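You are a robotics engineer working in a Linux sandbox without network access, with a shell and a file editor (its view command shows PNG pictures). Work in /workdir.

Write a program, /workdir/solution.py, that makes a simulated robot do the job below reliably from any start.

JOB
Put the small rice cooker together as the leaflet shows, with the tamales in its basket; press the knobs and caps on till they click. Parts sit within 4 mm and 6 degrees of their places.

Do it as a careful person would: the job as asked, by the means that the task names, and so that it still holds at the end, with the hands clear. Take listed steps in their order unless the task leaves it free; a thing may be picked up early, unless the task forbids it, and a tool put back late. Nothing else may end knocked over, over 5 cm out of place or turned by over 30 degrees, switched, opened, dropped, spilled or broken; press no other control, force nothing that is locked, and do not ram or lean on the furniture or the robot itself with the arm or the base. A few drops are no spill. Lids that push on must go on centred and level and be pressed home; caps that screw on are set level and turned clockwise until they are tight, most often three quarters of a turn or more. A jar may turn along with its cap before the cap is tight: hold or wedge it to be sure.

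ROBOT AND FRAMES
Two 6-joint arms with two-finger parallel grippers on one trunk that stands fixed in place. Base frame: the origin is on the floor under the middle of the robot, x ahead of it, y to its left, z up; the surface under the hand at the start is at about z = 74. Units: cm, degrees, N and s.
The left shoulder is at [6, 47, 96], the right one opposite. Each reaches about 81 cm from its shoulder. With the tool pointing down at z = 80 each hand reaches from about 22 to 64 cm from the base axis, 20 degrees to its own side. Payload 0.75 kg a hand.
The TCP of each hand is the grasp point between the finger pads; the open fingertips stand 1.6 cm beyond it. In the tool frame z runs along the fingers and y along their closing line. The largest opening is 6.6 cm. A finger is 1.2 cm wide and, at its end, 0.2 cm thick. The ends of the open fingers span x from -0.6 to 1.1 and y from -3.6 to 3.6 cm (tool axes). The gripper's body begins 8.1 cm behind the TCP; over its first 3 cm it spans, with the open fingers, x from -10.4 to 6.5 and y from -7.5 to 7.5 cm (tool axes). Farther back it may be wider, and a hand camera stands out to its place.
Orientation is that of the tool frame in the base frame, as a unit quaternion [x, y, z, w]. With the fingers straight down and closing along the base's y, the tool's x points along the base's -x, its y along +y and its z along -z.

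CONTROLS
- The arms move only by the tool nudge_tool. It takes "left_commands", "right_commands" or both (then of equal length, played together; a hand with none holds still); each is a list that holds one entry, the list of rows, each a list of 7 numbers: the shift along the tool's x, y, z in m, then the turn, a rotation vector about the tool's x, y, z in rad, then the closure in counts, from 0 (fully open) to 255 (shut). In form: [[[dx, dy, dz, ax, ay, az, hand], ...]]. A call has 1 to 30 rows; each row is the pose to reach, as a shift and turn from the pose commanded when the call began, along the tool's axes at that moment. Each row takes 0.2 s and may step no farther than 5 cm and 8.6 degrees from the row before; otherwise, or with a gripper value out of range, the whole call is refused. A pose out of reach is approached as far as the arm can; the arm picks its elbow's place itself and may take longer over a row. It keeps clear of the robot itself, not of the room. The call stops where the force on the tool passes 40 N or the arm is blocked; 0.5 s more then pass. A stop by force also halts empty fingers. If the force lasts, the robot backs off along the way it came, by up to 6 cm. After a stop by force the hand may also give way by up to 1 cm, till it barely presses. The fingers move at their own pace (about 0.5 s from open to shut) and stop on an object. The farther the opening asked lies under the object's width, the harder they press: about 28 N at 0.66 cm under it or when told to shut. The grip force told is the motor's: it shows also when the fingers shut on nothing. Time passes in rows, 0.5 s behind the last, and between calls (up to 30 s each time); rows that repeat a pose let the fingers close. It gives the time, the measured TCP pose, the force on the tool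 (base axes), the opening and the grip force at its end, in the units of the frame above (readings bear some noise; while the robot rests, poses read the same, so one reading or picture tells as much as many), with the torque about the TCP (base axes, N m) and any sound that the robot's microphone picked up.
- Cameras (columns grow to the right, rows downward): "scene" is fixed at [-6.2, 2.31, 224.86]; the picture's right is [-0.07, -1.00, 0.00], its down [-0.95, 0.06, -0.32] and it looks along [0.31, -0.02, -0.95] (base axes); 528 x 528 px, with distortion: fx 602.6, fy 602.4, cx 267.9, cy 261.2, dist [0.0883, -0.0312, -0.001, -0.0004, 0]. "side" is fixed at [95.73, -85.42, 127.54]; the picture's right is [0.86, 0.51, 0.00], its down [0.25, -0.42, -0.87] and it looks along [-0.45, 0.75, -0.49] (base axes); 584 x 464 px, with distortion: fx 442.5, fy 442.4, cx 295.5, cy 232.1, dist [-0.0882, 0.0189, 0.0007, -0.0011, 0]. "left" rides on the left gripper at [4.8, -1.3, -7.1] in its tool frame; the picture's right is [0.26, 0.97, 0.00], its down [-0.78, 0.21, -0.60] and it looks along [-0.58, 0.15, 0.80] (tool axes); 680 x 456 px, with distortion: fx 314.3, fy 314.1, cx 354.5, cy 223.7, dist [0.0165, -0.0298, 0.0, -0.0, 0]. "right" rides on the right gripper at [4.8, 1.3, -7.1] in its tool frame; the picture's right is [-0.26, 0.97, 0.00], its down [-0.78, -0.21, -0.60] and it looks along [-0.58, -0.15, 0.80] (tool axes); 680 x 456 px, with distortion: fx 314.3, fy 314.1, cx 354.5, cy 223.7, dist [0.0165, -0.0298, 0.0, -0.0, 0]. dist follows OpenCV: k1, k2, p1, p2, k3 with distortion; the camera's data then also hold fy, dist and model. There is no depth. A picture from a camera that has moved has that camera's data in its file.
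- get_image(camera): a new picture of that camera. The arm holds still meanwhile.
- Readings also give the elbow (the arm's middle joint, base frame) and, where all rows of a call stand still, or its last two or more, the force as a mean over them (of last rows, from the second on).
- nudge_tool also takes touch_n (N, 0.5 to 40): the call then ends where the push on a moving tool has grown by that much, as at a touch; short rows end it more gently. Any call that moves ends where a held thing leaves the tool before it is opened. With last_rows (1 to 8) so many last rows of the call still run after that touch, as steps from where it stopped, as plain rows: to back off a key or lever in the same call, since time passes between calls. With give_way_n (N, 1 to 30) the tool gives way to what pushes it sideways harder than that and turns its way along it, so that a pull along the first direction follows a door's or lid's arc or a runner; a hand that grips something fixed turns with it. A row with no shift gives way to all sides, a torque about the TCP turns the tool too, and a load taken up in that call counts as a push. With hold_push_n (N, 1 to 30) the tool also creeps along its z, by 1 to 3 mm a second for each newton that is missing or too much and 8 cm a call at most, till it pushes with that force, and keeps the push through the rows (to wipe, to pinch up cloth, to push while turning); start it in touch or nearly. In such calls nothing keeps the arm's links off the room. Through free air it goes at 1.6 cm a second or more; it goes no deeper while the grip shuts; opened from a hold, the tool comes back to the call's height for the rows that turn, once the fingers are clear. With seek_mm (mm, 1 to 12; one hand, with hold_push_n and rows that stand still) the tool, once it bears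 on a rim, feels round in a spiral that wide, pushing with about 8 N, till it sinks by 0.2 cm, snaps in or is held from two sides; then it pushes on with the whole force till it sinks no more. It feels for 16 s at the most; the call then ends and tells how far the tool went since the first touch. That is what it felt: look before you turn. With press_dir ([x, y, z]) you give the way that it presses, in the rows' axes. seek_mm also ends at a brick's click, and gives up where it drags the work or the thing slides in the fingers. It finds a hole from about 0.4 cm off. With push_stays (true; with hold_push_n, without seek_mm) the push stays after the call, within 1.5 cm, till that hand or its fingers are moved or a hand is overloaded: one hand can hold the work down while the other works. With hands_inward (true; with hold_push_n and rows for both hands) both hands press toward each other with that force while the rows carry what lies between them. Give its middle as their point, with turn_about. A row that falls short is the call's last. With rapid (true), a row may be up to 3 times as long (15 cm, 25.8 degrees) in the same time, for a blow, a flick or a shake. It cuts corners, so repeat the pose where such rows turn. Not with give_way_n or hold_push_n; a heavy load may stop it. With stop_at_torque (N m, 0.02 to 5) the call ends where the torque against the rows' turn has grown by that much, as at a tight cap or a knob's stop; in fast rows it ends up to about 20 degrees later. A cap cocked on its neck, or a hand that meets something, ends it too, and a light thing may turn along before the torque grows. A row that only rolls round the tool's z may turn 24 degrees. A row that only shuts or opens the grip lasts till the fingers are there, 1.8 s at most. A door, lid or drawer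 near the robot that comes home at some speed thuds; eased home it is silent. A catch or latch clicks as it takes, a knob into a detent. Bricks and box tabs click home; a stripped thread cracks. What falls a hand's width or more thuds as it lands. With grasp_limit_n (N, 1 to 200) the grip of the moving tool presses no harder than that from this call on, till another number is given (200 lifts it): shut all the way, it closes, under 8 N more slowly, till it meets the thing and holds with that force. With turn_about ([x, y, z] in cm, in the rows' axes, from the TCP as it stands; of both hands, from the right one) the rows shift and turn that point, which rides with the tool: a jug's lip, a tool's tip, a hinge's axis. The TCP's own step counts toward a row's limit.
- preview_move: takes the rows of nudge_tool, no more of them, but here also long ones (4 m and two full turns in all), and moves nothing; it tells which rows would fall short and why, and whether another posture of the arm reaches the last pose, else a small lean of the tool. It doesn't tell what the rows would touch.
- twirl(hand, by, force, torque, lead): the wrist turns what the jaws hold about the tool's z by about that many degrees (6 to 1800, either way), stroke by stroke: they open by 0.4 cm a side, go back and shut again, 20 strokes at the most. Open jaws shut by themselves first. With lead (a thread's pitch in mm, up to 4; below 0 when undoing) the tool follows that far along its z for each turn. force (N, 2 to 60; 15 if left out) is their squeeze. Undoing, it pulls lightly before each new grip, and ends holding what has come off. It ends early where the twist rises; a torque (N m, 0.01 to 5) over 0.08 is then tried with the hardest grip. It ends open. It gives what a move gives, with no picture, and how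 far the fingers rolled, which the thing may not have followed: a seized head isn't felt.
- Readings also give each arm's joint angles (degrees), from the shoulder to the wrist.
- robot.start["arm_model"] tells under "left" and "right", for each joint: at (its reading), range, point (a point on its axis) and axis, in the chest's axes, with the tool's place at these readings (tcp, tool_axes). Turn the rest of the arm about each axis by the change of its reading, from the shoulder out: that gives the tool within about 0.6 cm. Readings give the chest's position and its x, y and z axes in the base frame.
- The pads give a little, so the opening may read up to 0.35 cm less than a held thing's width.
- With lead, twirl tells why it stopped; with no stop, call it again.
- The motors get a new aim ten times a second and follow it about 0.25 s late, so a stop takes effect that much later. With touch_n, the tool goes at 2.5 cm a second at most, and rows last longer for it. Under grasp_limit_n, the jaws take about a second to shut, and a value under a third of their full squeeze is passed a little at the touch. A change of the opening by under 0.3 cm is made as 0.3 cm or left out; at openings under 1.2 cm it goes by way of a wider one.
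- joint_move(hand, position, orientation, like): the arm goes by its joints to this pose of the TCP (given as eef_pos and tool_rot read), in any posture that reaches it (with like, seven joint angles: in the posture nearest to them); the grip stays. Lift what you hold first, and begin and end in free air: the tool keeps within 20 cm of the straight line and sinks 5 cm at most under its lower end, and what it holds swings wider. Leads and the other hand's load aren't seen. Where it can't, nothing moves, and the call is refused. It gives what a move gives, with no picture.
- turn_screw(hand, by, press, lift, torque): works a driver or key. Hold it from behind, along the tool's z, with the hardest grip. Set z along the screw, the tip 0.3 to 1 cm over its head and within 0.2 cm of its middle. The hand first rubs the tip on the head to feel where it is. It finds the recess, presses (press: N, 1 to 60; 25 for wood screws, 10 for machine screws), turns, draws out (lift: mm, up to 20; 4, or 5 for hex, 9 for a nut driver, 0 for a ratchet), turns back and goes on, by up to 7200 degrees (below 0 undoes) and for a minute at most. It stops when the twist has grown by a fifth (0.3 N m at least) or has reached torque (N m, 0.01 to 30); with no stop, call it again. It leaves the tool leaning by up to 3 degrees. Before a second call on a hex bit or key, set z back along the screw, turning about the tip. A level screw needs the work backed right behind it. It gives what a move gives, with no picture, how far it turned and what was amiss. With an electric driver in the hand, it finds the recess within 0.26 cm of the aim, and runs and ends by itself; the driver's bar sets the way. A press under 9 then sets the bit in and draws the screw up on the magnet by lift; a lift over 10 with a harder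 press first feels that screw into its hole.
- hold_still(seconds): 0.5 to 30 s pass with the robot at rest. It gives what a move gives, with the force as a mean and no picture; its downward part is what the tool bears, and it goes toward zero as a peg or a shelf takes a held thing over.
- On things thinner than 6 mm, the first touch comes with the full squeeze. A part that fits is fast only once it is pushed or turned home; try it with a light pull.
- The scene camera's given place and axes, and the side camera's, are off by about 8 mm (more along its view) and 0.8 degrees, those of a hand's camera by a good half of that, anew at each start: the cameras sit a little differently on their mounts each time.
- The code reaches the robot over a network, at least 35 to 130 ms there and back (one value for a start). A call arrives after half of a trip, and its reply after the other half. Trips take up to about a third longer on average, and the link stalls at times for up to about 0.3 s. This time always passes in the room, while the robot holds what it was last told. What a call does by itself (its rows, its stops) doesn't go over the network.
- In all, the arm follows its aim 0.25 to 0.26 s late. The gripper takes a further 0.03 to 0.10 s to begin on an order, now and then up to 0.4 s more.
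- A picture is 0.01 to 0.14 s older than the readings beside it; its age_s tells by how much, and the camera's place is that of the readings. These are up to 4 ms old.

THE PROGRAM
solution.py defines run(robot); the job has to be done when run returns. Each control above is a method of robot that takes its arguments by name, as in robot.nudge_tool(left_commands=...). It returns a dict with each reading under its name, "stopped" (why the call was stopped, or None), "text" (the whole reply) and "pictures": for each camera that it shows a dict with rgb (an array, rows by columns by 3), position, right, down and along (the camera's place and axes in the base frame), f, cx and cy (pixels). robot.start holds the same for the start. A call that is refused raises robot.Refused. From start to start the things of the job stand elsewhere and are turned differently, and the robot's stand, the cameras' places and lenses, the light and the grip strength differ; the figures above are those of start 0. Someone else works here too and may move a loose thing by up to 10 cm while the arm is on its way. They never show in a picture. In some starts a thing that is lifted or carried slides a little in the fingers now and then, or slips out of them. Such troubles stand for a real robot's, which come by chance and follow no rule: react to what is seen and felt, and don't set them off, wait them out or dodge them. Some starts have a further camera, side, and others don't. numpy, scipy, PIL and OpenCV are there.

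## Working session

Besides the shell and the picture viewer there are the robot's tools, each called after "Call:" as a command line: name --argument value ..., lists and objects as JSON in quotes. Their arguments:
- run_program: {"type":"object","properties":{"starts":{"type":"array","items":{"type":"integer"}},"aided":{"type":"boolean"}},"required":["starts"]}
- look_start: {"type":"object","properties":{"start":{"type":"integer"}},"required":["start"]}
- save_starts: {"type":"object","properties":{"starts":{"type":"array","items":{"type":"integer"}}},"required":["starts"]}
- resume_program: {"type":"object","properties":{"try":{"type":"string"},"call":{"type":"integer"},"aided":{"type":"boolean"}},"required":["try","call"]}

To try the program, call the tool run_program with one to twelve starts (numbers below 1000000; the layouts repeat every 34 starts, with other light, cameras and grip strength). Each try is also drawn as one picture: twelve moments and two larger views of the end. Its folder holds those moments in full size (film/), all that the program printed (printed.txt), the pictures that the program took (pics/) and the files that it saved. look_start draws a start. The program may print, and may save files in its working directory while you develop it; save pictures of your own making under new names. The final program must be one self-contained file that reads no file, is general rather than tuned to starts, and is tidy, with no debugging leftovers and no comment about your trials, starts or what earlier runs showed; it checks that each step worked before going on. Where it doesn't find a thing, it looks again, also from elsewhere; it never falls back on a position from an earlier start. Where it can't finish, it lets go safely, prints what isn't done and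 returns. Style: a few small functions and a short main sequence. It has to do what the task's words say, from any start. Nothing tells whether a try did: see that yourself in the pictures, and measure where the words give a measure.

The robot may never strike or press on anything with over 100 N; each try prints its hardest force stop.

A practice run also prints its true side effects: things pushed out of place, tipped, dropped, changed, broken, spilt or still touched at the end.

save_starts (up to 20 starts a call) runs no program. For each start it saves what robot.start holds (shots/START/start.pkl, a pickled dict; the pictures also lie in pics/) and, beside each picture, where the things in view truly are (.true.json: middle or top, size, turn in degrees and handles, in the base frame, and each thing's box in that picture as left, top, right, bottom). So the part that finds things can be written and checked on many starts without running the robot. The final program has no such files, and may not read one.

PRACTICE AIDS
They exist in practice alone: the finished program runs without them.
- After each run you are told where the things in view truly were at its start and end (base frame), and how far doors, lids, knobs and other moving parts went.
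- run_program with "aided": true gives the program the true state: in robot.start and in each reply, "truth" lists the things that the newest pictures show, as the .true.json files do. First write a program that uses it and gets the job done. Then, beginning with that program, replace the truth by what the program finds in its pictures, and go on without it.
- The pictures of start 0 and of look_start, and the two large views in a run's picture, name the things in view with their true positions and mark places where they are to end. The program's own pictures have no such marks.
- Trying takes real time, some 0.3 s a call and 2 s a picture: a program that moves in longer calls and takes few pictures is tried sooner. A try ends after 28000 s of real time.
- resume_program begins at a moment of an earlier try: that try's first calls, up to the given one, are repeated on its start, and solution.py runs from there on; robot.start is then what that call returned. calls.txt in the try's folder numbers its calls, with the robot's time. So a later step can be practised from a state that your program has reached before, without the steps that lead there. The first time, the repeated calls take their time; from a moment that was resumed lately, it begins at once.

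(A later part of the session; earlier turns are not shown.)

```bash
cd /workdir; cat src/a_geometry.py src/b_shapes.py
```

```text
"""Assembles the small rice cooker. Units are cm, degrees and N; poses are 4 x 4 matrices."""
import functools
import itertools
from collections import namedtuple

import cv2
import numpy as np
from scipy.spatial import cKDTree
from scipy.spatial.transform import Rotation

# ---------------------------------------------------------------- geometry

EX, EY, EZ = np.eye(3)
TABLE = 74.0


class Trouble(Exception):
    """A step did not work out."""


def unit(v):
    return v / np.maximum(np.linalg.norm(v, axis=-1, keepdims=True), 1e-9)


def frame(position=(0, 0, 0), rotation=np.eye(3)):
    pose = np.zeros(np.broadcast_shapes(np.shape(position)[:-1], np.shape(rotation)[:-2]) + (4, 4))
    pose[..., :3, :3], pose[..., :3, 3], pose[..., 3, 3] = rotation, position, 1
    return pose


def inv(pose):
    return np.linalg.inv(pose)


def apply(pose, points):
    """The points in the pose's parent frame; a stack of poses gives a stack of results."""
    origin = pose[:3, 3] if pose.ndim == 2 else pose[..., None, :3, 3]
    return np.asarray(points, float) @ np.swapaxes(pose[..., :3, :3], -1, -2) + origin


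def turn(axis, degrees):
    """Rotation matrices about a unit axis."""
    a = np.radians(degrees)[..., None, None]
    cross = np.cross(np.eye(3), axis)
    return np.eye(3) + np.sin(a) * cross + (1 - np.cos(a)) * (cross @ cross)


def upright(position, yaw=0.0):
    return frame(position, turn(EZ, yaw))


def angle(a, b):
    return np.degrees(np.arccos(np.clip(np.sum(unit(a) * unit(b), -1), -1, 1)))


def heading(v):
    return np.degrees(np.arctan2(v[..., 1], v[..., 0]))


def wrap(degrees, period=360):
    return (degrees + period / 2) % period - period / 2


def shifted(pose, by):
    return frame(pose[..., :3, 3] + by, pose[..., :3, :3])


def twisted(pose, twist):
    """The pose after a shift and a turn (rad) about its own origin, both in its parent's axes."""
    return frame(pose[:3, 3] + twist[:3], Rotation.from_rotvec(twist[3:]).as_matrix() @ pose[:3, :3])


def twist_between(a, b):
    return np.r_[b[:3, 3] - a[:3, 3], Rotation.from_matrix(b[:3, :3] @ a[:3, :3].T).as_rotvec()]


def spread(position, degrees):
    """Standard deviations of a twist, from numbers or triples."""
    return np.r_[np.broadcast_to(position, 3), np.radians(np.broadcast_to(degrees, 3))]
# ---------------------------------------------------------------- shapes

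class Shape:
    """A union of tubes and boxes, with samples along the edges that a camera can see."""

    def __init__(self):
        self.tubes, self.boxes, self.edges = [], [], np.zeros((0, 12))

    def edge(self, points, tangents, normals, rounding, swing=45, crease=0.5):
        """Edge samples: the surface normal swings by +-swing about `normals`, round `points`."""
        columns = np.broadcast_arrays(points, tangents, normals, [rounding, np.radians(swing), crease])
        self.edges = np.vstack([self.edges, np.hstack(columns)])
        return self

    def line(self, a, b, count, normal, rounding=0.0, swing=0, crease=1):
        return self.edge(np.linspace(a, b, count + 2)[1:-1], unit(np.subtract(b, a)), normal, rounding, swing, crease)

    def rim(self, radius, z, out, up, rounding=0.08, at=(0, 0), crease=0.5):
        radial = turn(EZ, np.arange(0, 360, 12 if radius < 3 else 4)) @ EX
        points = radial * (radius - out * rounding) + [*at, z - up * rounding]
        return self.edge(points, np.cross(EZ, radial), unit(out * radial + up * EZ), rounding,
                         45 if out and up else 90, crease)

    def tube(self, radius, z0, z1, bore=0, at=(0, 0), rounding=0.08, rims=True):
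        self.tubes.append((*at, z0, z1, radius, bore, 0.06 + 0.3 * rounding))
        self.line((*at, z0), (*at, z1), int(np.clip(3 * (z1 - z0), 1, 14)), EX, radius, 180, 0)
        if rims:
            self.rim(radius, z0, 1, -1, rounding, at).rim(radius, z1, 1, 1, rounding, at)
        if rims and bore:
            self.rim(bore, z1, -1, 1, rounding, at)
        return self

    def box(self, centre, half, rounding):
        self.boxes.append((*centre, *half, 0.06 + 0.45 * rounding))
        core = np.array(half) - rounding
        for i, along in enumerate(np.eye(3)):
            u, v = np.roll(along, 1), np.roll(along, 2)
            for side in (u + v, u - v, v - u, -u - v):
                self.line(centre + (side - along) * core, centre + (side + along) * core, 14 if half[i] > 3 else 5,
                          unit(side), rounding, 45, 0.3 * (rounding < 0.5))
        return self

    def outline(self, eye):
        """Points, tangents, outward normals and weights of the edges that face the eye."""
        p, t, m = self.edges[:, :3], self.edges[:, 3:6], self.edges[:, 6:9]
        rounding, swing, crease = self.edges[:, 9:].T
        sight = eye - p
        sight -= np.sum(sight * t, 1)[:, None] * t
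        sine = np.minimum(rounding / (np.linalg.norm(sight, axis=1) + 1e-6), 1)[:, None]
        sight = unit(sight)
        aside = np.sqrt(1 - sine ** 2) * np.cross(t, sight)
        normals = np.array([sine * sight + aside, sine * sight - aside, m])
        weight = 1.0 * (np.sum(normals * m, 2) >= np.cos(swing))
        weight[2] = crease * (np.sum(sight * m, 1) > np.sin(swing))
        k, i = np.nonzero(weight)
        return p[i] + rounding[i, None] * normals[k, i], t[i], normals[k, i], weight[k, i]

    def hides(self, points, eye):
        """Which of the points this shape hides from the eye."""
        ray = eye - points
        ray[np.abs(ray) < 1e-9] = 1e-9
        hidden = np.zeros(len(points), bool)
        for x, y, z0, z1, radius, bore, slack in self.tubes:
            span = np.sort((np.array([[z0 + slack], [z1 - slack]]) - points[:, 2]) / ray[:, 2], 0).clip(0, 1)
            start, way = points[:, :2] - (x, y), ray[:, :2]
            nearest = np.clip(-np.sum(start * way, 1) / np.sum(way * way, 1), *span)
            r = np.linalg.norm(start + np.array([nearest, *span])[..., None] * way, axis=2)
            hidden |= (span[1] > span[0]) & (r[0] < radius - slack) & (r[1:].max(0) > bore + slack * (bore > 0))
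        for box in np.array(self.boxes):
            half = box[3:6] - box[6]
            span = np.sort([(box[:3] - half - points) / ray, (box[:3] + half - points) / ray], 0)
            hidden |= span[0].max(1).clip(0) < span[1].min(1).clip(None, 1)
        return hidden

    def hulls(self):
        """The corner points of each convex piece."""
        ring, corners = turn(EZ, np.arange(0, 360, 20)) @ EX, np.array(list(itertools.product((-1, 1), repeat=3)))
        return ([np.vstack([ring * radius + [x, y, z] for z in (z0, z1)]) for x, y, z0, z1, radius, *_ in self.tubes]
                + [box[:3] + corners * box[3:6] for box in np.array(self.boxes)])

    def corners(self):
        return np.vstack(self.hulls())

    def distance(self, points):
        """Signed distance of the points from the shape; narrow bores count as filled."""
        best = np.full(len(points), np.inf)
        gaps = [np.abs(points - box[:3]) - box[3:6] for box in np.array(self.boxes)]
        for x, y, z0, z1, radius, bore, _ in self.tubes:
            r = np.hypot(points[:, 0] - x, points[:, 1] - y)
            across = np.maximum(r - radius, bore - r) if bore > 3 else r - radius
            gaps.append(np.c_[across, np.maximum(z0 - points[:, 2], points[:, 2] - z1)])
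        for gap in gaps:
            best = np.minimum(best, np.linalg.norm(gap.clip(0), axis=1) + gap.max(1).clip(None, 0))
        return best


def body_shape():
    """Origin under the axis; x to the right as seen from the console, y to the back."""
    shape = Shape().tube(9.2, 1.7, 11.5, 7.72, rims=False).tube(8.87, 0, 3.3, rims=False)
    shape.rim(9.2, 11.5, 1, 1, 0.02, crease=0.2).rim(7.72, 11.5, -1, 1, 0.05, crease=0).rim(7.72, 11.27, 1, 1, 0.01)
    shape.rim(9.2, 1.7, 1, -1, 0.3).rim(8.87, 0, 1, -1, 0.05).box((0, -10.5, 2.02), (5.0, 4.5, 2.02), 0.6)
    for x in (-2.6, 2.6):
        shape.tube(0.4, 4.0, 4.9, at=(x, -12.9), rounding=0.05)
    return shape.tube(2.37, 7.3, 8.4, 1.87, (-9.3, -8.4), 0.06).tube(2.07, 7.3, 8.4, 1.57, (9.3, -8.4), 0.06)


def pot_shape():
    return Shape().tube(7.5, 0, 9.4, 7.3, rims=False).rim(7.5, 0, 1, -1, 0.2).rim(7.4, 9.4, 0, 1, 0.1)


def basket_shape():
    shape = Shape().tube(8.37, 0.74, 5.0, 8.12, rims=False).tube(8.2, 0.6, 1.0, rims=False)
    shape.rim(8.37, 0.74, 1, -1).rim(8.245, 5.0, 0, 1, 0.125)
    for y, half in ((2.13, 4.3), (-2.13, 4.3), (6.4, 3.0), (-6.4, 3.0)):
        shape.line((-half, y, 1.36), (half, y, 1.36), 14, EZ, 0.1, 90, 0).boxes.append((0, y, 1.2, half, 0.1, 0.26, 0.09))
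    return shape


def outer_lid_shape():
    shape = Shape().tube(8.95, 0, 2.4, rounding=0.15).tube(1.7, 2.4, 4.0, 0.9)
    return shape.tube(1.0, 2.4, 3.6, 0.57, (5.5, 0)).rim(0.5, 2.4, -1, 1, 0.02, (-5.5, 0), 1)


def paddle_shape():
    shape = Shape().tube(0.9, 0, 10.2)
    shape.boxes += [(0, 0, 13.3, 2.4, 0.3, 1.9, 0.15), (0, 0, 13.3, 1.3, 0.3, 3.55, 0.15)]
    radial = turn(EY, np.arange(-150, 151, 7.5)) @ EZ
    outward = unit(radial / [2.6, 1, 3.7])
    for face in (EY, -EY):
        shape.edge(radial * [2.55, 0, 3.65] + 13.3 * EZ + 0.25 * face, np.cross(EY, outward), unit(outward + face), 0.05)
    return shape


def leaflet_shape():
    shape, corners = Shape(), np.array([(0, -21.1, 0), (0, 21.1, 0), (0, 21.1, 30), (0, -21.1, 30)])
    shape.boxes.append((0.3, 0, 15, 0.3, 21.1, 15, 0.15))
    for a, b in zip(corners, np.roll(corners, 1, 0)):
        shape.line(a, b, 30, unit(a + b - 30 * EZ), 0.01, 90, 0)
    return shape


def finger_edges(opening):
    """The sharp edges of both fingers in the tool frame."""
    shape, tip, heel = Shape(), (0.88, 0, 1.64), (-0.12, 0, 1.64)
    for side in (1, -1):
        for a, b, count in ((tip, heel, 6), (heel, (-2.12, 0.55, -4), 20), ((0.88, 0.2, 1.64), (1.72, 1.97, -2.5), 20)):
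            a, b = (np.add(p, opening / 2 * EY) * [1, side, 1] for p in (a, b))
            shape.line(a, b, count, unit([4.8, 0, -7.1] - a))
    return shape


def finger_hulls(opening):
    """Corner points of the convex pieces of both fingers in the tool frame."""
    blade = [(x, y, 1.64) for x in (-0.12, 0.88) for y in (0, 0.2)]
    blade += [(1.95, 0.5, -3.6), (1.9, 2.35, -3.3), (-2.55, 0.65, -5.2), (-2.55, 2.5, -5.2)]
    knuckle = [(x, y, z) for y in (0.55, 2.5) for x, z in ((1.9, -3.4), (2.4, -4.2), (2.45, -5), (1.9, -5.6), (-2.5, -5.2))]
    return [np.add(piece, opening / 2 * EY) * [1, side, 1] for side in (1, -1) for piece in (blade, knuckle)]


SHAPES = {
    "body": body_shape(), "pot": pot_shape(), "basket": basket_shape(), "outer lid": outer_lid_shape(),
    "inner lid": Shape().tube(8.42, 0.72, 0.98, rounding=0.05).tube(0.8, 1.0, 4.2).tube(0.53, 4.2, 5.2),
    "drip cup": Shape().tube(2.29, 3.18, 4.8, 1.65).tube(1.68, 0, 3.18),
    "paddle holder": Shape().tube(1.99, 4.45, 6.1, 1.13).tube(1.42, 0, 4.45),
    "float valve": Shape().tube(0.79, 1.22, 2.7).tube(0.4, 0, 1.22, rounding=0.04),
    "lid knob": Shape().tube(1.9, 0, 1.79).rim(1.05, 2.2, 1, 1, 0.02),
    "vent cap": Shape().tube(1.45, 0, 1.7, rounding=0.12),
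    "timer knob": Shape().tube(1.35, 0, 1.8, rounding=0.12),
    "button cap": Shape().tube(1.05, 0, 1.6, rounding=0.12),
    "tamale": Shape().box((0, 0, 1.1), (3.95, 1.35, 1.1), 0.74),
    "paddle": paddle_shape(), "leaflet": leaflet_shape(),
    "paddle socket": Shape().tube(1.5, 0, 3.45, 0.92), "valve socket": Shape().tube(1.02, 0, 1.0, 0.45),
}
```

```bash
cd /workdir; cat src/c_vision.py src/d_belief.py
```

```text
# ---------------------------------------------------------------- pictures

GAMMA = 2.2
WOOD = (188, 154, 114)


def table_grid(cell, low=(22, -68), high=(84, 68)):
    x, y = np.meshgrid(np.arange(low[0], high[0], cell), np.arange(low[1], high[1], cell))
    return np.dstack([x, y, np.full_like(x, TABLE + 0.2, float)])


def sample(image, pixels):
    flat = np.float32(pixels).reshape(len(pixels), -1, 2)
    values = cv2.remap(image, flat, None, cv2.INTER_LINEAR, borderMode=cv2.BORDER_REPLICATE)
    return values.reshape(pixels.shape[:-1] + image.shape[2:])


def camera_pose(picture):
    axes = np.array([picture["right"], picture["down"], picture["along"]], float).T
    return frame(picture["position"], Rotation.from_matrix(axes).as_matrix())


class View:
    """One picture, with the camera that took it."""

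    def __init__(self, picture, camera):
        self.rgb, self.camera, self.pose = picture["rgb"], camera, camera.pose
        self.focal = np.array([picture["f"], picture.get("fy", picture["f"])])
        self.centre = np.array([picture["cx"], picture["cy"]])
        self.dist = np.array(picture.get("dist", np.zeros(5)), float)
        self.free = np.ones(self.rgb.shape[:2], np.uint8)
        self.layers = [self.slopes(0.7, 1), self.slopes(2.5, 2.5)]

    def slopes(self, blur, boost):
        """Slopes in linear light, and the gain that evens them out between dark and bright places."""
        tone = cv2.GaussianBlur(np.float32(self.rgb / 255) ** GAMMA, (0, 0), blur)
        level = cv2.blur(tone.mean(2), (3, 3)) ** (1 / GAMMA) + 0.02
        gain = boost * 40 / (level + 0.2) / (GAMMA * level ** (GAMMA - 1))
        return [cv2.Sobel(tone, cv2.CV_32F, *order, scale=1 / 8) for order in ((1, 0), (0, 1))] + [gain]

    def without(self, hulls, margin):
        """The picture's free part less the convex hulls of these point sets."""
        covered = np.zeros_like(self.free)
        for points in hulls:
            if np.all((points - self.pose[:3, 3]) @ self.pose[:3, 2] > -1):
                cv2.fillConvexPoly(covered, cv2.convexHull(np.int32(self.project(points).clip(-3000, 3000))), 1)
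        return self.free * (1 - cv2.dilate(covered, np.ones((2 * margin + 1,) * 2, np.uint8)))

    def cover(self, centres, radii):
        """Takes the balls out of the picture's free part."""
        offsets = centres - self.pose[:3, 3]
        depth, distance = offsets @ self.pose[:3, 2], np.linalg.norm(offsets, axis=1)
        ahead = depth > 0.5 * distance
        sizes = (self.focal[0] * radii * distance)[ahead] / depth[ahead] ** 2 + 3
        for pixel, size in zip(self.project(centres[ahead]), sizes):
            cv2.circle(self.free, np.int32(pixel), int(size), 0, -1)

    def fineness(self, thing):
        """How much wider than usual the thing's edges scatter in this picture, because it is near."""
        nearest = np.linalg.norm(apply(thing.pose, thing.shape.corners) - self.pose[:3, 3], axis=1).min()
        return float(np.clip(self.focal[0] / nearest / 22, 1, 2))

    def colours(self):
        """Lightness, redness and blueness of each pixel, as log ratios to those of the wooden table."""
        pixels = self.project(table_grid(1.5).reshape(-1, 3))
        seen = np.float32(sample(self.rgb, np.vstack([pixels[self.shows(pixels)], self.centre])))
        seen = seen[(seen[:, 2] < 0.78 * seen[:, 0]) & (seen[:, 0] > seen[:, 1]) & (seen[:, 0] > 60)]
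        log = np.log((self.rgb + np.float32(8)) / (np.median(np.vstack([seen, WOOD]), 0) + 8))
        return np.float32(np.dstack([log.mean(2), log[..., 0] - log[..., 1], log[..., 2] - log[..., 1]]))

    def project(self, points):
        local = (points - self.pose[:3, 3]) @ self.pose[:3, :3]
        xy = local[..., :2] / np.maximum(local[..., 2:], 0.05)
        x, y = xy[..., :1], xy[..., 1:]
        k1, k2, p1, p2, k3 = self.dist
        r2 = np.minimum(x * x + y * y, 2.2)
        xy = xy * (1 + r2 * (k1 + r2 * (k2 + r2 * k3)) + 2 * p1 * y + 2 * p2 * x) + r2 * [p2, p1]
        return xy * self.focal + self.centre

    def shows(self, pixels):
        size = np.array(self.free.shape[::-1])
        cell = np.clip(pixels, 0, size - 1).astype(int)
        return np.all((pixels > 2) & (pixels < size - 3), -1) & (self.free[cell[..., 1], cell[..., 0]] > 0)

    def edginess(self, pixels, normals, coarse=False):
        """Strength (0..1) of an edge across the normals at pixels (samples, places, 2), and the raw slope."""
        gx, gy, gain = (sample(layer, pixels) for layer in self.layers[int(coarse)])
        nx, ny = normals[:, None, :1], normals[:, None, 1:]
        across = np.linalg.norm(gx * nx + gy * ny, axis=2)
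        excess = ((across - 1.5 * np.linalg.norm(gy * nx - gx * ny, axis=2)) * gain - 0.15).clip(0)
        return excess / (excess + 1.2), across

    def outline(self, thing, others):
        """Points, pixels, outward pixel normals and weights of the thing's visible edges."""
        eye, pose = self.pose[:3, 3], thing.pose
        points, tangents, normals, weight = thing.shape.outline(apply(inv(pose), eye))
        points, ahead, outward = (apply(pose, points + 0.02 * d) for d in (0, tangents, normals))
        pixels = self.project(points)
        keep = self.shows(pixels)
        for other in [thing] + [other for other in others if other is not thing]:
            if keep.any():
                local = inv(other.pose)
                keep[keep] = ~other.shape.hides(apply(local, points[keep]), apply(local, eye))
        points, pixels = points[keep], pixels[keep]
        across = unit(self.project(ahead[keep]) - pixels)[:, ::-1] * [1, -1]
        across *= np.where(np.sum(across * (self.project(outward[keep]) - pixels), 1) < 0, -1, 1)[:, None]
        return points, pixels, across, weight[keep]

    def peaks(self, pixels, normals, reach):
        """Offsets and strengths of the picture's edges along each normal."""
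        steps = np.arange(-np.ceil(reach) - 1, np.ceil(reach) + 2)
        strength, slope = self.edginess(pixels[:, None] + steps[:, None] * normals[:, None], normals)
        before, here, after = slope[:, :-2], slope[:, 1:-1], slope[:, 2:]
        peak = (here > before) & (here >= after)
        offsets = steps[1:-1] + peak * 0.5 * (after - before) / np.maximum(2 * here - before - after, 1e-6)
        return offsets, strength[:, 1:-1] * peak

    def support(self, thing, others, reach=1.5):
        """The share of the thing's visible outline that lies on edges, and how much outline there is."""
        _, pixels, normals, weight = self.outline(thing, others)
        if len(pixels) < 4:
            return 0.0, 0.0
        reach *= self.fineness(thing)
        offsets, strength = self.peaks(pixels, normals, reach)
        return weight @ (strength * (np.abs(offsets) < reach)).max(1) / weight.sum(), weight.sum()

    def best_shift(self, pixels, normals, weight, reach):
        """The shift in pixels that lays an outline best on the picture's edges."""
        pick = np.linspace(0, len(pixels) - 1, min(len(pixels), 200)).astype(int)
        steps = np.linspace(-reach, reach, 51)
        shifts = np.stack(np.meshgrid(steps, steps), -1).reshape(-1, 2)
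        places = pixels[pick, None] + shifts
        strength = np.where(self.shows(places), self.edginess(places, normals[pick], reach > 25)[0], 0.15)
        score = cv2.GaussianBlur((weight[pick] @ strength).reshape(51, 51), (0, 0), 1.0).ravel()
        return shifts[np.argmax(score * (1 - 0.15 * np.sum(shifts ** 2, 1) / reach ** 2))]
# ---------------------------------------------------------------- what is where, and how surely

class Node:
    """A pose relative to a parent node, or to the base frame."""

    def __init__(self, local, parent=None):
        self.local, self.parent = local, parent

    @property
    def pose(self):
        return self.parent.pose @ self.local if self.parent else self.local

    def motions(self):
        """The twists, in the parent's axes, that go with the node's six unknowns."""
        return np.eye(6)

    def correct(self, step):
        self.local = twisted(self.local, step)


class Thing(Node):
    def __init__(self, name, local, parent=None, shape=None):
        super().__init__(local, parent)
        self.name, self.shape = name, shape or SHAPES[name]


class Belief:
    """A Kalman filter over nodes, fed by fitting outlines to the edges in pictures."""

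    def __init__(self):
        self.slots, self.cov = {}, np.zeros((0, 0))

    def doubt(self, node, deviations, keep=0.0):
        """Makes the node as uncertain as told; `keep` is the share of the old error that stays."""
        if node not in self.slots:
            self.slots[node] = slice(len(self.cov), len(self.cov) + 6)
            self.cov = np.pad(self.cov, (0, 6))
        slot = self.slots[node]
        self.cov[slot] *= keep
        self.cov[:, slot] *= keep
        self.cov[slot, slot] += np.diag(np.square(deviations))
        return node

    def save(self):
        return self.cov.copy(), [(node, dict(vars(node))) for node in self.slots]

    def restore(self, saved):
        self.cov = saved[0].copy()
        for node, state in saved[1]:
            vars(node).update(state)

    def correct(self, step):
        for node, slot in self.slots.items():
            node.correct(step[slot])

    def jacobian(self, node):
        """How the node twists about the base frame's origin for each unknown."""
        result = np.zeros((6, len(self.cov)))
        while node:
            if node in self.slots:
                own = np.kron(np.eye(2), node.parent.pose[:3, :3] if node.parent else np.eye(3)) @ node.motions()
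                own[:3] += np.cross(node.pose[:3, 3], own[3:].T).T
                result[:, self.slots[node]] = own
            node = node.parent
        return result

    def pixel_jacobian(self, view, thing, points, normals):
        """How far the thing's points move along the pixel normals for each unknown."""
        pixels = view.project(points)
        slope = np.stack([np.sum((view.project(points + 0.01 * d) - pixels) * normals, 1) for d in np.eye(3)], 1) / 0.01
        return np.hstack([slope, np.cross(points, slope)]) @ (self.jacobian(thing) - self.jacobian(view.camera))

    def update(self, jacobian, residual, deviations):
        spreads = jacobian @ self.cov @ jacobian.T + np.diag(np.square(deviations))
        gain = np.linalg.solve(spreads, jacobian @ self.cov).T
        self.correct(gain @ residual)
        self.cov = self.cov - gain @ spreads @ gain.T

    def follow(self, views):
        for view in views:
            if view.camera in self.slots:
                view.pose = view.camera.pose

    def lock(self, view, thing, others):
        """Looks for the thing as widely as it is uncertain, and moves the belief there."""
        self.follow([view])
        points, pixels, normals, weight = view.outline(thing, others)
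        if len(points) > 15:
            jacobian = self.pixel_jacobian(view, thing, np.tile(points.mean(0), (2, 1)), np.eye(2))
            reach = min(3 * np.linalg.eigvalsh(jacobian @ self.cov @ jacobian.T).max() ** 0.5, 110)
            if reach > 6:
                self.update(jacobian, view.best_shift(pixels, normals, weight, reach), [1 + 0.04 * reach] * 2)
                self.follow([view])

    def fit(self, views, things, others, reaches=(6, 3, 2)):
        """Lays the things' outlines on the edges that lie within reach (pixels) of them."""
        prior = information = np.linalg.inv(self.cov)
        moved = np.zeros(len(prior))
        for reach in reaches:
            self.follow(views)
            rows = []
            for view, thing in itertools.product(views, things):
                points, pixels, normals, weight = view.outline(thing, others)
                if len(points) > 3:
                    rows.append((self.pixel_jacobian(view, thing, points, normals), weight / (1 + weight.sum() / 100),
                                 *view.peaks(pixels, normals, reach)))
            if not rows:
                break
            jacobian, weight, offsets, strength = (np.concatenate(column) for column in zip(*rows))
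            step = np.zeros(len(prior))
            for width in reach * np.array([0.5, 0.45, 0.4, 0.35, 0.3, 0.27]):
                likely = strength * np.exp(-0.5 * ((offsets - (jacobian @ step)[:, None]) / width) ** 2)
                total = likely.sum(1) + 1e-9
                trust = weight * total / (total + 0.15) / (2 * width ** 2 + 2)
                information = (jacobian.T * trust) @ jacobian + prior
                pull = jacobian.T @ (trust * (likely * offsets).sum(1) / total) - prior @ moved
                step = np.linalg.solve(information, pull)
            self.correct(step)
            moved += step
        self.cov = np.linalg.inv(information)
        self.follow(views)
```

```bash
cd /workdir; cat src/e_arm.py src/f_find.py
```

```text
# ---------------------------------------------------------------- arms

UPPER_ARM, FOREARM, HAND = 30.59, 30.0, 20.0
JOINT_AXES = (EZ, EY, EY, EZ, EY, EZ)
JOINT_RANGE = np.array([[-170, -85, 12, -171, 12, -171], [170, 81, 162, 171, 124, 171]])
STIFFNESS = np.array([160, 240, 300, 55, 110, 50])  # N m per rad
WIDEST = 6.59
PAD = np.array([0.35, 0, 1.0])


def links(q):
    """The frames of the six joints and of the tool, relative to the shoulder, for stacks of joint angles."""
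    frames = [np.eye(4)]
    for i, (axis, length) in enumerate(zip(JOINT_AXES, (0, 0, UPPER_ARM, FOREARM, 0, 0))):
        frames.append(frames[-1] @ frame(length * EZ, turn(axis, q[..., i])))
    return frames[1:] + [frames[-1] @ frame(HAND * EZ)]


def joint_angles(tool):
    """The elbow-up joint angles for stacks of tool poses relative to the shoulder; NaN beyond reach."""
    wrist = tool[..., :3, 3] - HAND * tool[..., :3, 2]
    span = np.linalg.norm(wrist, axis=-1)
    span = np.where((span < UPPER_ARM + FOREARM) & (span > 5), span, np.nan)
    lift = np.degrees(np.arccos((UPPER_ARM ** 2 + span ** 2 - FOREARM ** 2) / (2 * UPPER_ARM * span)))
    elbow = np.degrees(np.arccos((span ** 2 - UPPER_ARM ** 2 - FOREARM ** 2) / (2 * UPPER_ARM * FOREARM)))
    waist, shoulder = heading(wrist), angle(wrist, EZ) - lift
    hand = turn(EY, -shoulder - elbow) @ turn(EZ, -waist) @ tool[..., :3, :3]
    return np.stack([waist, shoulder, elbow, heading(hand[..., 2]), angle(hand[..., 2], EZ),
                     heading(hand[..., 2, :] * [-1, 1, 1])], -1)


def pointing(azimuth, tilt, roll=0.0):
    """A tool rotation whose fingers lean from straight down toward the azimuth, the camera beneath them."""
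    return turn(EZ, azimuth) @ turn(EY, np.subtract(180, tilt)) @ turn(EZ, roll)


def lead(q, drift):
    """How far the command has to lead each joint against its sag, and its friction in the way it drifts."""
    out = UPPER_ARM * np.sin(np.radians(q[1])) + FOREARM * np.sin(np.radians(q[1] + q[2]))
    sag = np.array([0, 0.044 * out - 0.7, 0.45, 0, 0.3, 0])
    friction = np.array([0.14, 0.023 * out, 0.35, 0.25, 0.25, 0.2])
    return friction * drift - sag


def hand_balls(opening, side):
    """Rows of x, y, z and radius that cover the hand in the tool frame, with some room round its bulky parts."""
    balls = [(5.5, -1.45 * side, -7.8, 1.75), (4.3, -side, -10.2, 2)] + [(0, 0, z, 3.8) for z in (-12.5, -15, -18)]
    balls += [(x, y, -9, 1.8) for x in (-0.7, 0.7) for y in np.linspace(-6.4, 6.4, 7)]
    balls += [(x, y, z, 2.2) for x in (-9, -6.5) for y in (-1, 1) for z in (-11, -13)]
    for finger in (1, -1):
        balls += [(x, finger * (opening / 2 + 1.5), z, 1.25) for x in (-1.4, 1.4) for z in (-4.6, -6.6)]
        for up in (0.1, 0.7, 1.5, 2.4, 3.5, 4.8):
            radius = 0.1 + 0.167 * up
            balls += [(x, finger * (opening / 2 + 0.1 + 0.263 * up), 1.64 - up, radius + 0.04 * up)
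                      for x in (radius - 0.12 - 0.355 * up, 0.88 + 0.204 * up - radius)]
    return np.array(balls)


class Joints(Node):
    """The way from shoulder to tool; its unknowns are the offsets of the joints' readings."""

    def __init__(self, parent):
        self.parent, self.read, self.offsets = parent, np.zeros(6), np.zeros(6)

    @property
    def local(self):
        return links(self.read + self.offsets)[-1]

    def motions(self):
        *joints, tool = links(self.read + self.offsets)
        axes = [joint[:3, :3] @ axis for joint, axis in zip(joints, JOINT_AXES)]
        return np.array([np.r_[np.cross(a, tool[:3, 3] - joint[:3, 3]), a] for joint, a in zip(joints, axes)]).T

    def correct(self, step):
        self.offsets = self.offsets + np.degrees(step)


class Arm:
    """One arm with its hand and camera. Poses are true ones; joint angles are as the motors read them."""

    def __init__(self, robot, belief, name):
        self.robot, self.belief, self.name, self.side = robot, belief, name, 1 if name == "left" else -1
        self.shoulder = frame(np.add(robot.start["chest position"], (6, 47 * self.side, 0)))
        self.base = belief.doubt(Node(self.shoulder), spread(0.9, (0.25, 0.25, 0.01)))
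        self.joints = belief.doubt(Joints(self.base), np.radians([1.2, 1.2, 1.5, 3, 3, 3]))
        self.tool = belief.doubt(Node(np.eye(4), self.joints), spread(0.1, 0.25))
        self.pinch = belief.doubt(Node(frame(PAD), self.tool), spread(0.1, 1))
        self.drift, self.bias, self.grip, self.reply = np.zeros(6), np.zeros(6), 0, robot.start
        self.held, self.grasp, self.clicked = None, None, False
        self.joints.read = joint_angles(inv(self.shoulder) @ self.read_pose())
        mount = inv(self.read_pose()) @ camera_pose(robot.start["pictures"][name])
        self.camera = belief.doubt(Node(mount, self.tool), spread(0.3, 0.3))

    def reading(self, what):
        return self.reply[f"{self.name}_{what}"]

    def read_pose(self):
        return frame(self.reading("eef_pos"), Rotation.from_quat(self.reading("tool_rot")).as_matrix())

    @property
    def q(self):
        return self.joints.read

    def stand(self, q):
        """Takes note of new joint angles; the small error that the arm's model leaves fades as it moves."""
        keep = np.exp(-np.abs(q - self.q) @ [1, 1, 1, 0.4, 0.4, 0.3] / 60)
        self.joints.read = q
        self.tool.local = twisted(np.eye(4), keep * twist_between(np.eye(4), self.tool.local))
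        self.belief.doubt(self.tool, spread(0.1, 0.25) * np.sqrt(1.01 - keep ** 2), keep)

    def solve(self, poses):
        return joint_angles(inv(self.base.pose) @ poses @ inv(self.tool.local)) - self.joints.offsets

    def pose_at(self, q):
        return self.base.pose @ links(q + self.joints.offsets)[-1] @ self.tool.local

    def balls(self, q, opening):
        """Centres and radii of balls that cover the arm, for stacks of joint angles."""
        frames, hand = links(q + self.joints.offsets), hand_balls(opening, self.side)
        shoulder, elbow, wrist, tool = (self.base.pose @ frames[i] for i in (1, 2, 4, 6))
        steps = np.linspace(0, 1, 8)[:, None]
        limbs = [a[..., None, :3, 3] * (1 - steps) + b[..., None, :3, 3] * steps for a, b in ((shoulder, elbow), (elbow, wrist))]
        return np.concatenate([apply(tool @ self.tool.local, hand[:, :3]), *limbs], -2), np.r_[hand[:, 3], [6] * 8, [4.5] * 8]

    def send(self, poses, **options):
        """One call through command poses that are given relative to the present command."""
        rows = [[*(pose[:3, 3] / 100), *Rotation.from_matrix(pose[:3, :3]).as_rotvec(), self.grip] for pose in poses]
        self.reply = self.robot.nudge_tool(**{f"{self.name}_commands": [np.array(rows, float).tolist()]}, **options)
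        self.clicked |= any(sound in str(self.reply.get("heard")) for sound in ("snap", "click"))
        if self.reply.get("heard"):  # DBG
            note("heard", self.reply["heard"])  # DBG
        q = joint_angles(inv(self.shoulder) @ self.read_pose())
        if not np.isnan(q).any():
            self.stand(q)
        if self.reply["stopped"]:
            self.drift, self.bias = np.zeros(6), np.zeros(6)
            raise Trouble(f"the {self.name} arm was stopped: {self.reply['stopped']}")

    def command(self, commands, pace):
        """Moves the command through these joint angles, the first being the present ones."""
        poses = links(evenly(np.array(commands), pace))[-1]
        for first in range(0, len(poses) - 1, 29):
            part = inv(poses[first]) @ poses[first + 1:first + 30]
            self.send([*part, part[-1]])

    def go(self, path, pace=1.0):
        """Goes through the joint angles of the path, leading each joint by its friction."""
        commands = [self.q + lead(self.q, self.drift)]
        for before, q in zip([self.q, *path], path):
            self.drift = np.clip(self.drift + (q - before) / 0.04, -1, 1)
            commands += [before + lead(before, self.drift), q + lead(q, self.drift)]
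        self.command(commands, pace)

    def push(self, force):
        """Bends the soft joints so that the pads press straight down with this force on what bears them."""
        motions = self.joints.motions()
        lever = motions[:3] + np.cross(motions[3:].T, self.joints.local[:3, :3] @ PAD).T
        before, self.bias = self.bias, np.degrees(-force * lever[2] / 100 / STIFFNESS)
        self.command([self.q + before, self.q + self.bias], 0.35)

    def line(self, goal):
        """The joint angles along a straight way to a pose."""
        start = self.tool.pose
        twist = twist_between(start, goal)
        count = int(np.linalg.norm(twist * [1, 1, 1, 15, 15, 15])) + 1
        path = self.solve(np.array([twisted(start, twist * (i + 1) / count) for i in range(count)]))
        if not np.all((path > JOINT_RANGE[0] - 4) & (path < JOINT_RANGE[1] + 3)):
            raise Trouble(f"the {self.name} arm cannot reach there")
        return path

    def move(self, goal, pace=0.35):
        self.go(self.line(goal), pace)

    def lag(self, goal):
        """From where the pads would be at the goal to where they are."""
        return apply(self.tool.pose, PAD) - apply(goal, PAD)

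    def set_fingers(self, opening, **options):
        self.grip = float(np.clip(255 * (1 - opening / WIDEST), 0, 255))
        self.send([np.eye(4)] * 2, **options)

    @property
    def opening(self):
        return self.reading("opening")


def evenly(path, pace):
    """Joint angles along the path, a row apart, with a soft start and end."""
    path = np.concatenate([np.linspace(a, b, 6, endpoint=False) for a, b in zip(path, path[1:])] + [path[-1:]])
    poses = links(path)[-1]
    shift = np.linalg.norm(np.diff(poses[:, :3, 3], axis=0), axis=1)
    swing = Rotation.from_matrix((inv(poses[:-1]) @ poses[1:])[:, :3, :3]).magnitude()
    way = np.r_[0, np.cumsum(np.maximum(shift / 4.0, np.degrees(swing) / 7.5) / pace + 1e-9)]
    speed = np.convolve(np.ones(int(way[-1]) + 1), np.ones(1 if way[-1] < 1 else 3))
    marks = np.r_[0, np.cumsum(speed)] / speed.sum() * way[-1]
    return np.stack([np.interp(marks, way, joint) for joint in path.T], 1)
# ---------------------------------------------------------------- finding things

# mean and deviation of lightness, redness and blueness (see View.colours)
WHITE = (0.40, -0.17, 0.23), (0.22, 0.10, 0.10)
GREY = (0.17, -0.16, 0.26), (0.20, 0.09, 0.10)
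BLACK = (-1.15, -0.13, 0.28), (0.40, 0.15, 0.20)
GREEN = (-0.45, -0.60, -0.32), (0.45, 0.18, 0.18)
BLUE = (-0.20, -0.50, 0.62), (0.45, 0.17, 0.20)
RED = (-0.60, 0.85, 0.00), (0.45, 0.35, 0.25)
ORANGE = (-0.30, 0.45, -0.55), (0.40, 0.20, 0.25)
MAIZE = (0.12, -0.04, -0.17), (0.22, 0.07, 0.08)

# Half length and half width from above, height, and the least turn after which it looks the same (0: round).
Kind = namedtuple("Kind", "colour length width height period")
KINDS = {
    "body": Kind(WHITE, 9.2, 9.2, 11.5, 360), "basket": Kind(GREEN, 8.3, 8.3, 5.0, 180),
    "pot": Kind(BLACK, 7.5, 7.5, 9.4, 0), "outer lid": Kind(WHITE, 8.9, 8.9, 2.4, 360),
    "inner lid": Kind(GREY, 8.4, 8.4, 1.0, 0), "drip cup": Kind(BLUE, 2.3, 2.3, 4.8, 0),
    "vent cap": Kind(GREEN, 1.45, 1.45, 1.7, 0), "button cap": Kind(ORANGE, 1.05, 1.05, 1.6, 0),
    "float valve": Kind(RED, 0.8, 0.8, 2.7, 0), "paddle holder": Kind(BLACK, 2.0, 2.0, 6.1, 0),
    "lid knob": Kind(BLACK, 1.9, 1.9, 2.2, 0), "paddle": Kind(WHITE, 0.9, 0.9, 17.0, 180),
    "timer knob": Kind(GREY, 1.35, 1.35, 1.8, 0), "tamale": Kind(MAIZE, 3.9, 1.3, 2.2, 180),
    "leaflet": Kind(WHITE, 21, 21, 30, 360),
    "paddle socket": Kind(BLACK, 0.9, 0.9, 3.45, 0), "valve socket": Kind(BLACK, 0.5, 0.5, 1.0, 0),
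}
BIG = ("body", "basket", "pot", "outer lid", "inner lid")
FIXTURES = ("leaflet", "paddle socket", "valve socket")
WHOLE_TABLE = (22, -68), (84, 68)

# A way to rest on the table: the pose over the middle of its footprint, that footprint at some heights,
# the turns that have to be tried, and how likely it is.
Stance = namedtuple("Stance", "pose length width heights yaws odds")


def stances(name):
    kind = KINDS[name]
    if name == "leaflet":
        return [Stance(frame(rotation=turn(EY, 28.6)), 0, 0, [10], np.arange(-10, 11, 5), 1.0)]
    heights = np.arange(kind.height - 0.2, 1.5, -3.5) if name.startswith("paddle") else [kind.height - 0.2]
    yaws = np.arange(0, kind.period + 1e-3, 4 if name in BIG else 12)
    standing = Stance(np.eye(4), kind.length, kind.width, heights, yaws, 1.0)
    on_side = frame((-kind.height / 2, 0, kind.width), turn(EY, 90) @ turn(EZ, 90))
    lying = Stance(on_side, kind.height / 2, kind.width, [1.5 * kind.width], np.arange(0, 360, 15), 0.9)
    return [standing] if name in (*BIG, *FIXTURES, "tamale") else [standing, lying]


def oblong(stance):
    return stance.length > stance.width + 1


def colour_maps(views, masks, colour, grid, heights):
    """For each place of the grid: how much the views see the colour at these heights, and how much they see."""
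    sums = 0.0
    for view, mask in zip(views, masks):
        misfit = np.square((view.colours - np.float32(colour[0])) / np.float32(colour[1])).sum(2)
        layers = np.float32(np.dstack([mask * np.exp(-0.5 * misfit), mask]))
        sharpness = np.minimum(view.focal[0] / np.linalg.norm(grid - view.pose[:3, 3], axis=2) / 8, 1) ** 2
        for height in heights:
            pixels = view.project(grid + height * EZ)
            sums += sample(layers, pixels) * (sharpness * view.shows(pixels) / len(heights) / len(views))[..., None]
    return np.float32(sums)


def contrast(maps, stance, yaw, cell, wall):
    """How much more of the colour lies on the footprint than just round it, wherever it is laid."""
    reach = int((max(stance.length, stance.width) + 1.5) / cell)
    x, y = (np.dstack(np.mgrid[-reach:reach + 1, -reach:reach + 1][::-1] * cell) @ turn(EZ, yaw)[:2, :2]).transpose(2, 0, 1)
    outside = np.hypot((np.abs(x) - abs(stance.length - stance.width)).clip(0), y) - stance.width
    inner, outer = (cv2.filter2D(maps, -1, np.float32(zone / zone.sum()))
                    for zone in ((outside < 0) & (outside > -wall), (outside > 0.3) & (outside < 1.4)))
    return inner[..., 0] / (inner[..., 1] + 0.02) - 0.8 * outer[..., 0] / (outer[..., 1] + 0.005)


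def coloured_places(name, stance, views, masks, area):
    """The places whose colours look most like the thing."""
    cell = 0.6 if name in BIG else 0.35
    grid = table_grid(cell, *area)
    maps = colour_maps(views, masks, KINDS[name].colour, grid, stance.heights)
    yaws = np.arange(0, 180, 10 if oblong(stance) else 180)
    scores = np.array([contrast(maps, stance, yaw, cell, 1.5 if name == "body" else 99) for yaw in yaws])
    best = scores.max(0)
    for _ in range(3 if name in BIG else 10):
        spot = np.unravel_index(best.argmax(), best.shape)
        if best[spot] > max(0.03, 0.25 * scores.max()):
            for reverse in (0, 180) if oblong(stance) and stance.odds < 1 else (0,):
                yield upright(grid[spot], yaws[scores[:, spot[0], spot[1]].argmax()] + reverse)
        best[np.linalg.norm(grid - grid[spot], axis=2) < max(3, stance.length)] = 0


class Guess:
    """A thing put on trial at some place, with the views that show that place best."""

    def __init__(self, name, stance, place, views, others):
        self.stance, self.anchor, self.large = stance, Node(place), name in BIG or name == "leaflet"
        self.thing, middle = Thing(name, stance.pose, self.anchor), place[:3, 3] + EZ * stance.heights[0] / 2
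        self.views = sorted((view for view in views if view.shows(view.project(middle))),
                            key=lambda view: np.linalg.norm(view.pose[:3, 3] - middle) / view.focal[0])[:5]
        self.others = [other for other in others if np.linalg.norm(other.pose[:3, 3] - middle) < 25]
        self.score = self.slide(3.5 if self.large else 2.1, 21)

    def slide(self, reach, count):
        """Moves along the table to where the edges fit best, and tells how much speaks for that place."""
        steps = np.linspace(-reach, reach, count)
        slides = np.dstack([*np.meshgrid(steps, steps), np.zeros((count, count))]).reshape(-1, 3)
        score = np.zeros(len(slides))
        for view in self.views:
            points, pixels, normals, weight = (column[::2] for column in view.outline(self.thing, self.others))
            if len(points):
                slopes = np.stack([view.project(points + d) - pixels for d in np.eye(3)], 1)
                coarse = self.large and np.abs(slopes[0]).max() > 5
                score += weight @ (view.edginess(pixels[:, None] + slides @ slopes, normals, coarse)[0] - 0.2)
        score = cv2.GaussianBlur(score.reshape(count, count), (0, 0), 0.7)
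        self.anchor.local = shifted(self.anchor.local, slides[score.argmax()])
        return score.max()

    def settle(self, reaches):
        belief = Belief()
        belief.doubt(self.anchor, spread((0.6, 0.6, 0.2), looseness(self.thing.name) / (1 if len(self.views) > 1 else 3)))
        belief.fit(self.views, [self.thing], self.others, reaches)

    def refine(self):
        self.settle((7, 4) if self.large else (4,))
        place, turns = self.anchor.local, []
        for yaw in [0] if oblong(self.stance) or self.thing.name == "leaflet" else self.stance.yaws:
            self.anchor.local = place @ upright((0, 0, 0), yaw)
            turns.append((self.slide(0, 1) if self.large else self.slide(1, 11), self.anchor.local))
        self.anchor.local = max(turns, key=lambda option: option[0])[1]
        self.settle((5, 3, 2))
        middle = apply(self.thing.pose, [[0, 0, min(KINDS[self.thing.name].height / 2, 3)]])
        apart = all(other.shape.distance(apply(inv(other.pose), middle))[0] > 0 for other in self.others)
        self.score = apart * self.stance.odds * agreement(self.views, self.thing, self.others)
        return self


def agreement(views, thing, others):
    """The share of the thing's outline that lies on edges, over the views; little outline counts for less."""
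    shares, amounts = np.array([view.support(thing, others) for view in views] + [(0, 8)]).T
    return shares @ amounts / amounts.sum()


def looseness(name):
    """How far a thing may tilt (degrees) where it lies on the edge of a mat, and how far it may be turned."""
    return np.array([1, 1, 0]) * min(6, 9 / KINDS[name].length) + [0, 0, 10]


def find(name, views, others, area=WHOLE_TABLE, everywhere=False):
    """The best guess for a thing that is none of the others, and its score. Goes by colour, or tries everywhere."""
    masks = [view.without([apply(other.pose, hull) for other in others for hull in other.shape.hulls()], 2)
             for view in views]
    best, score = None, 0.0
    for stance in stances(name):
        if everywhere:
            spots = table_grid(7 if name in BIG or name == "leaflet" else 4, *area).reshape(-1, 3)
            places = [upright(spot, yaw) for spot in spots for yaw in (stance.yaws if name == "leaflet" else [0])]
        else:
            places = coloured_places(name, stance, views, masks, area)
        guesses = sorted((Guess(name, stance, place, views, others) for place in places), key=lambda guess: -guess.score)
        for guess in guesses[:4]:
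            if guess.views and score < 0.52 and guess.refine().score > score:
                best, score = Thing(name, guess.thing.pose), guess.score
        if score >= 0.52 or everywhere:
            break
    return best, score
```

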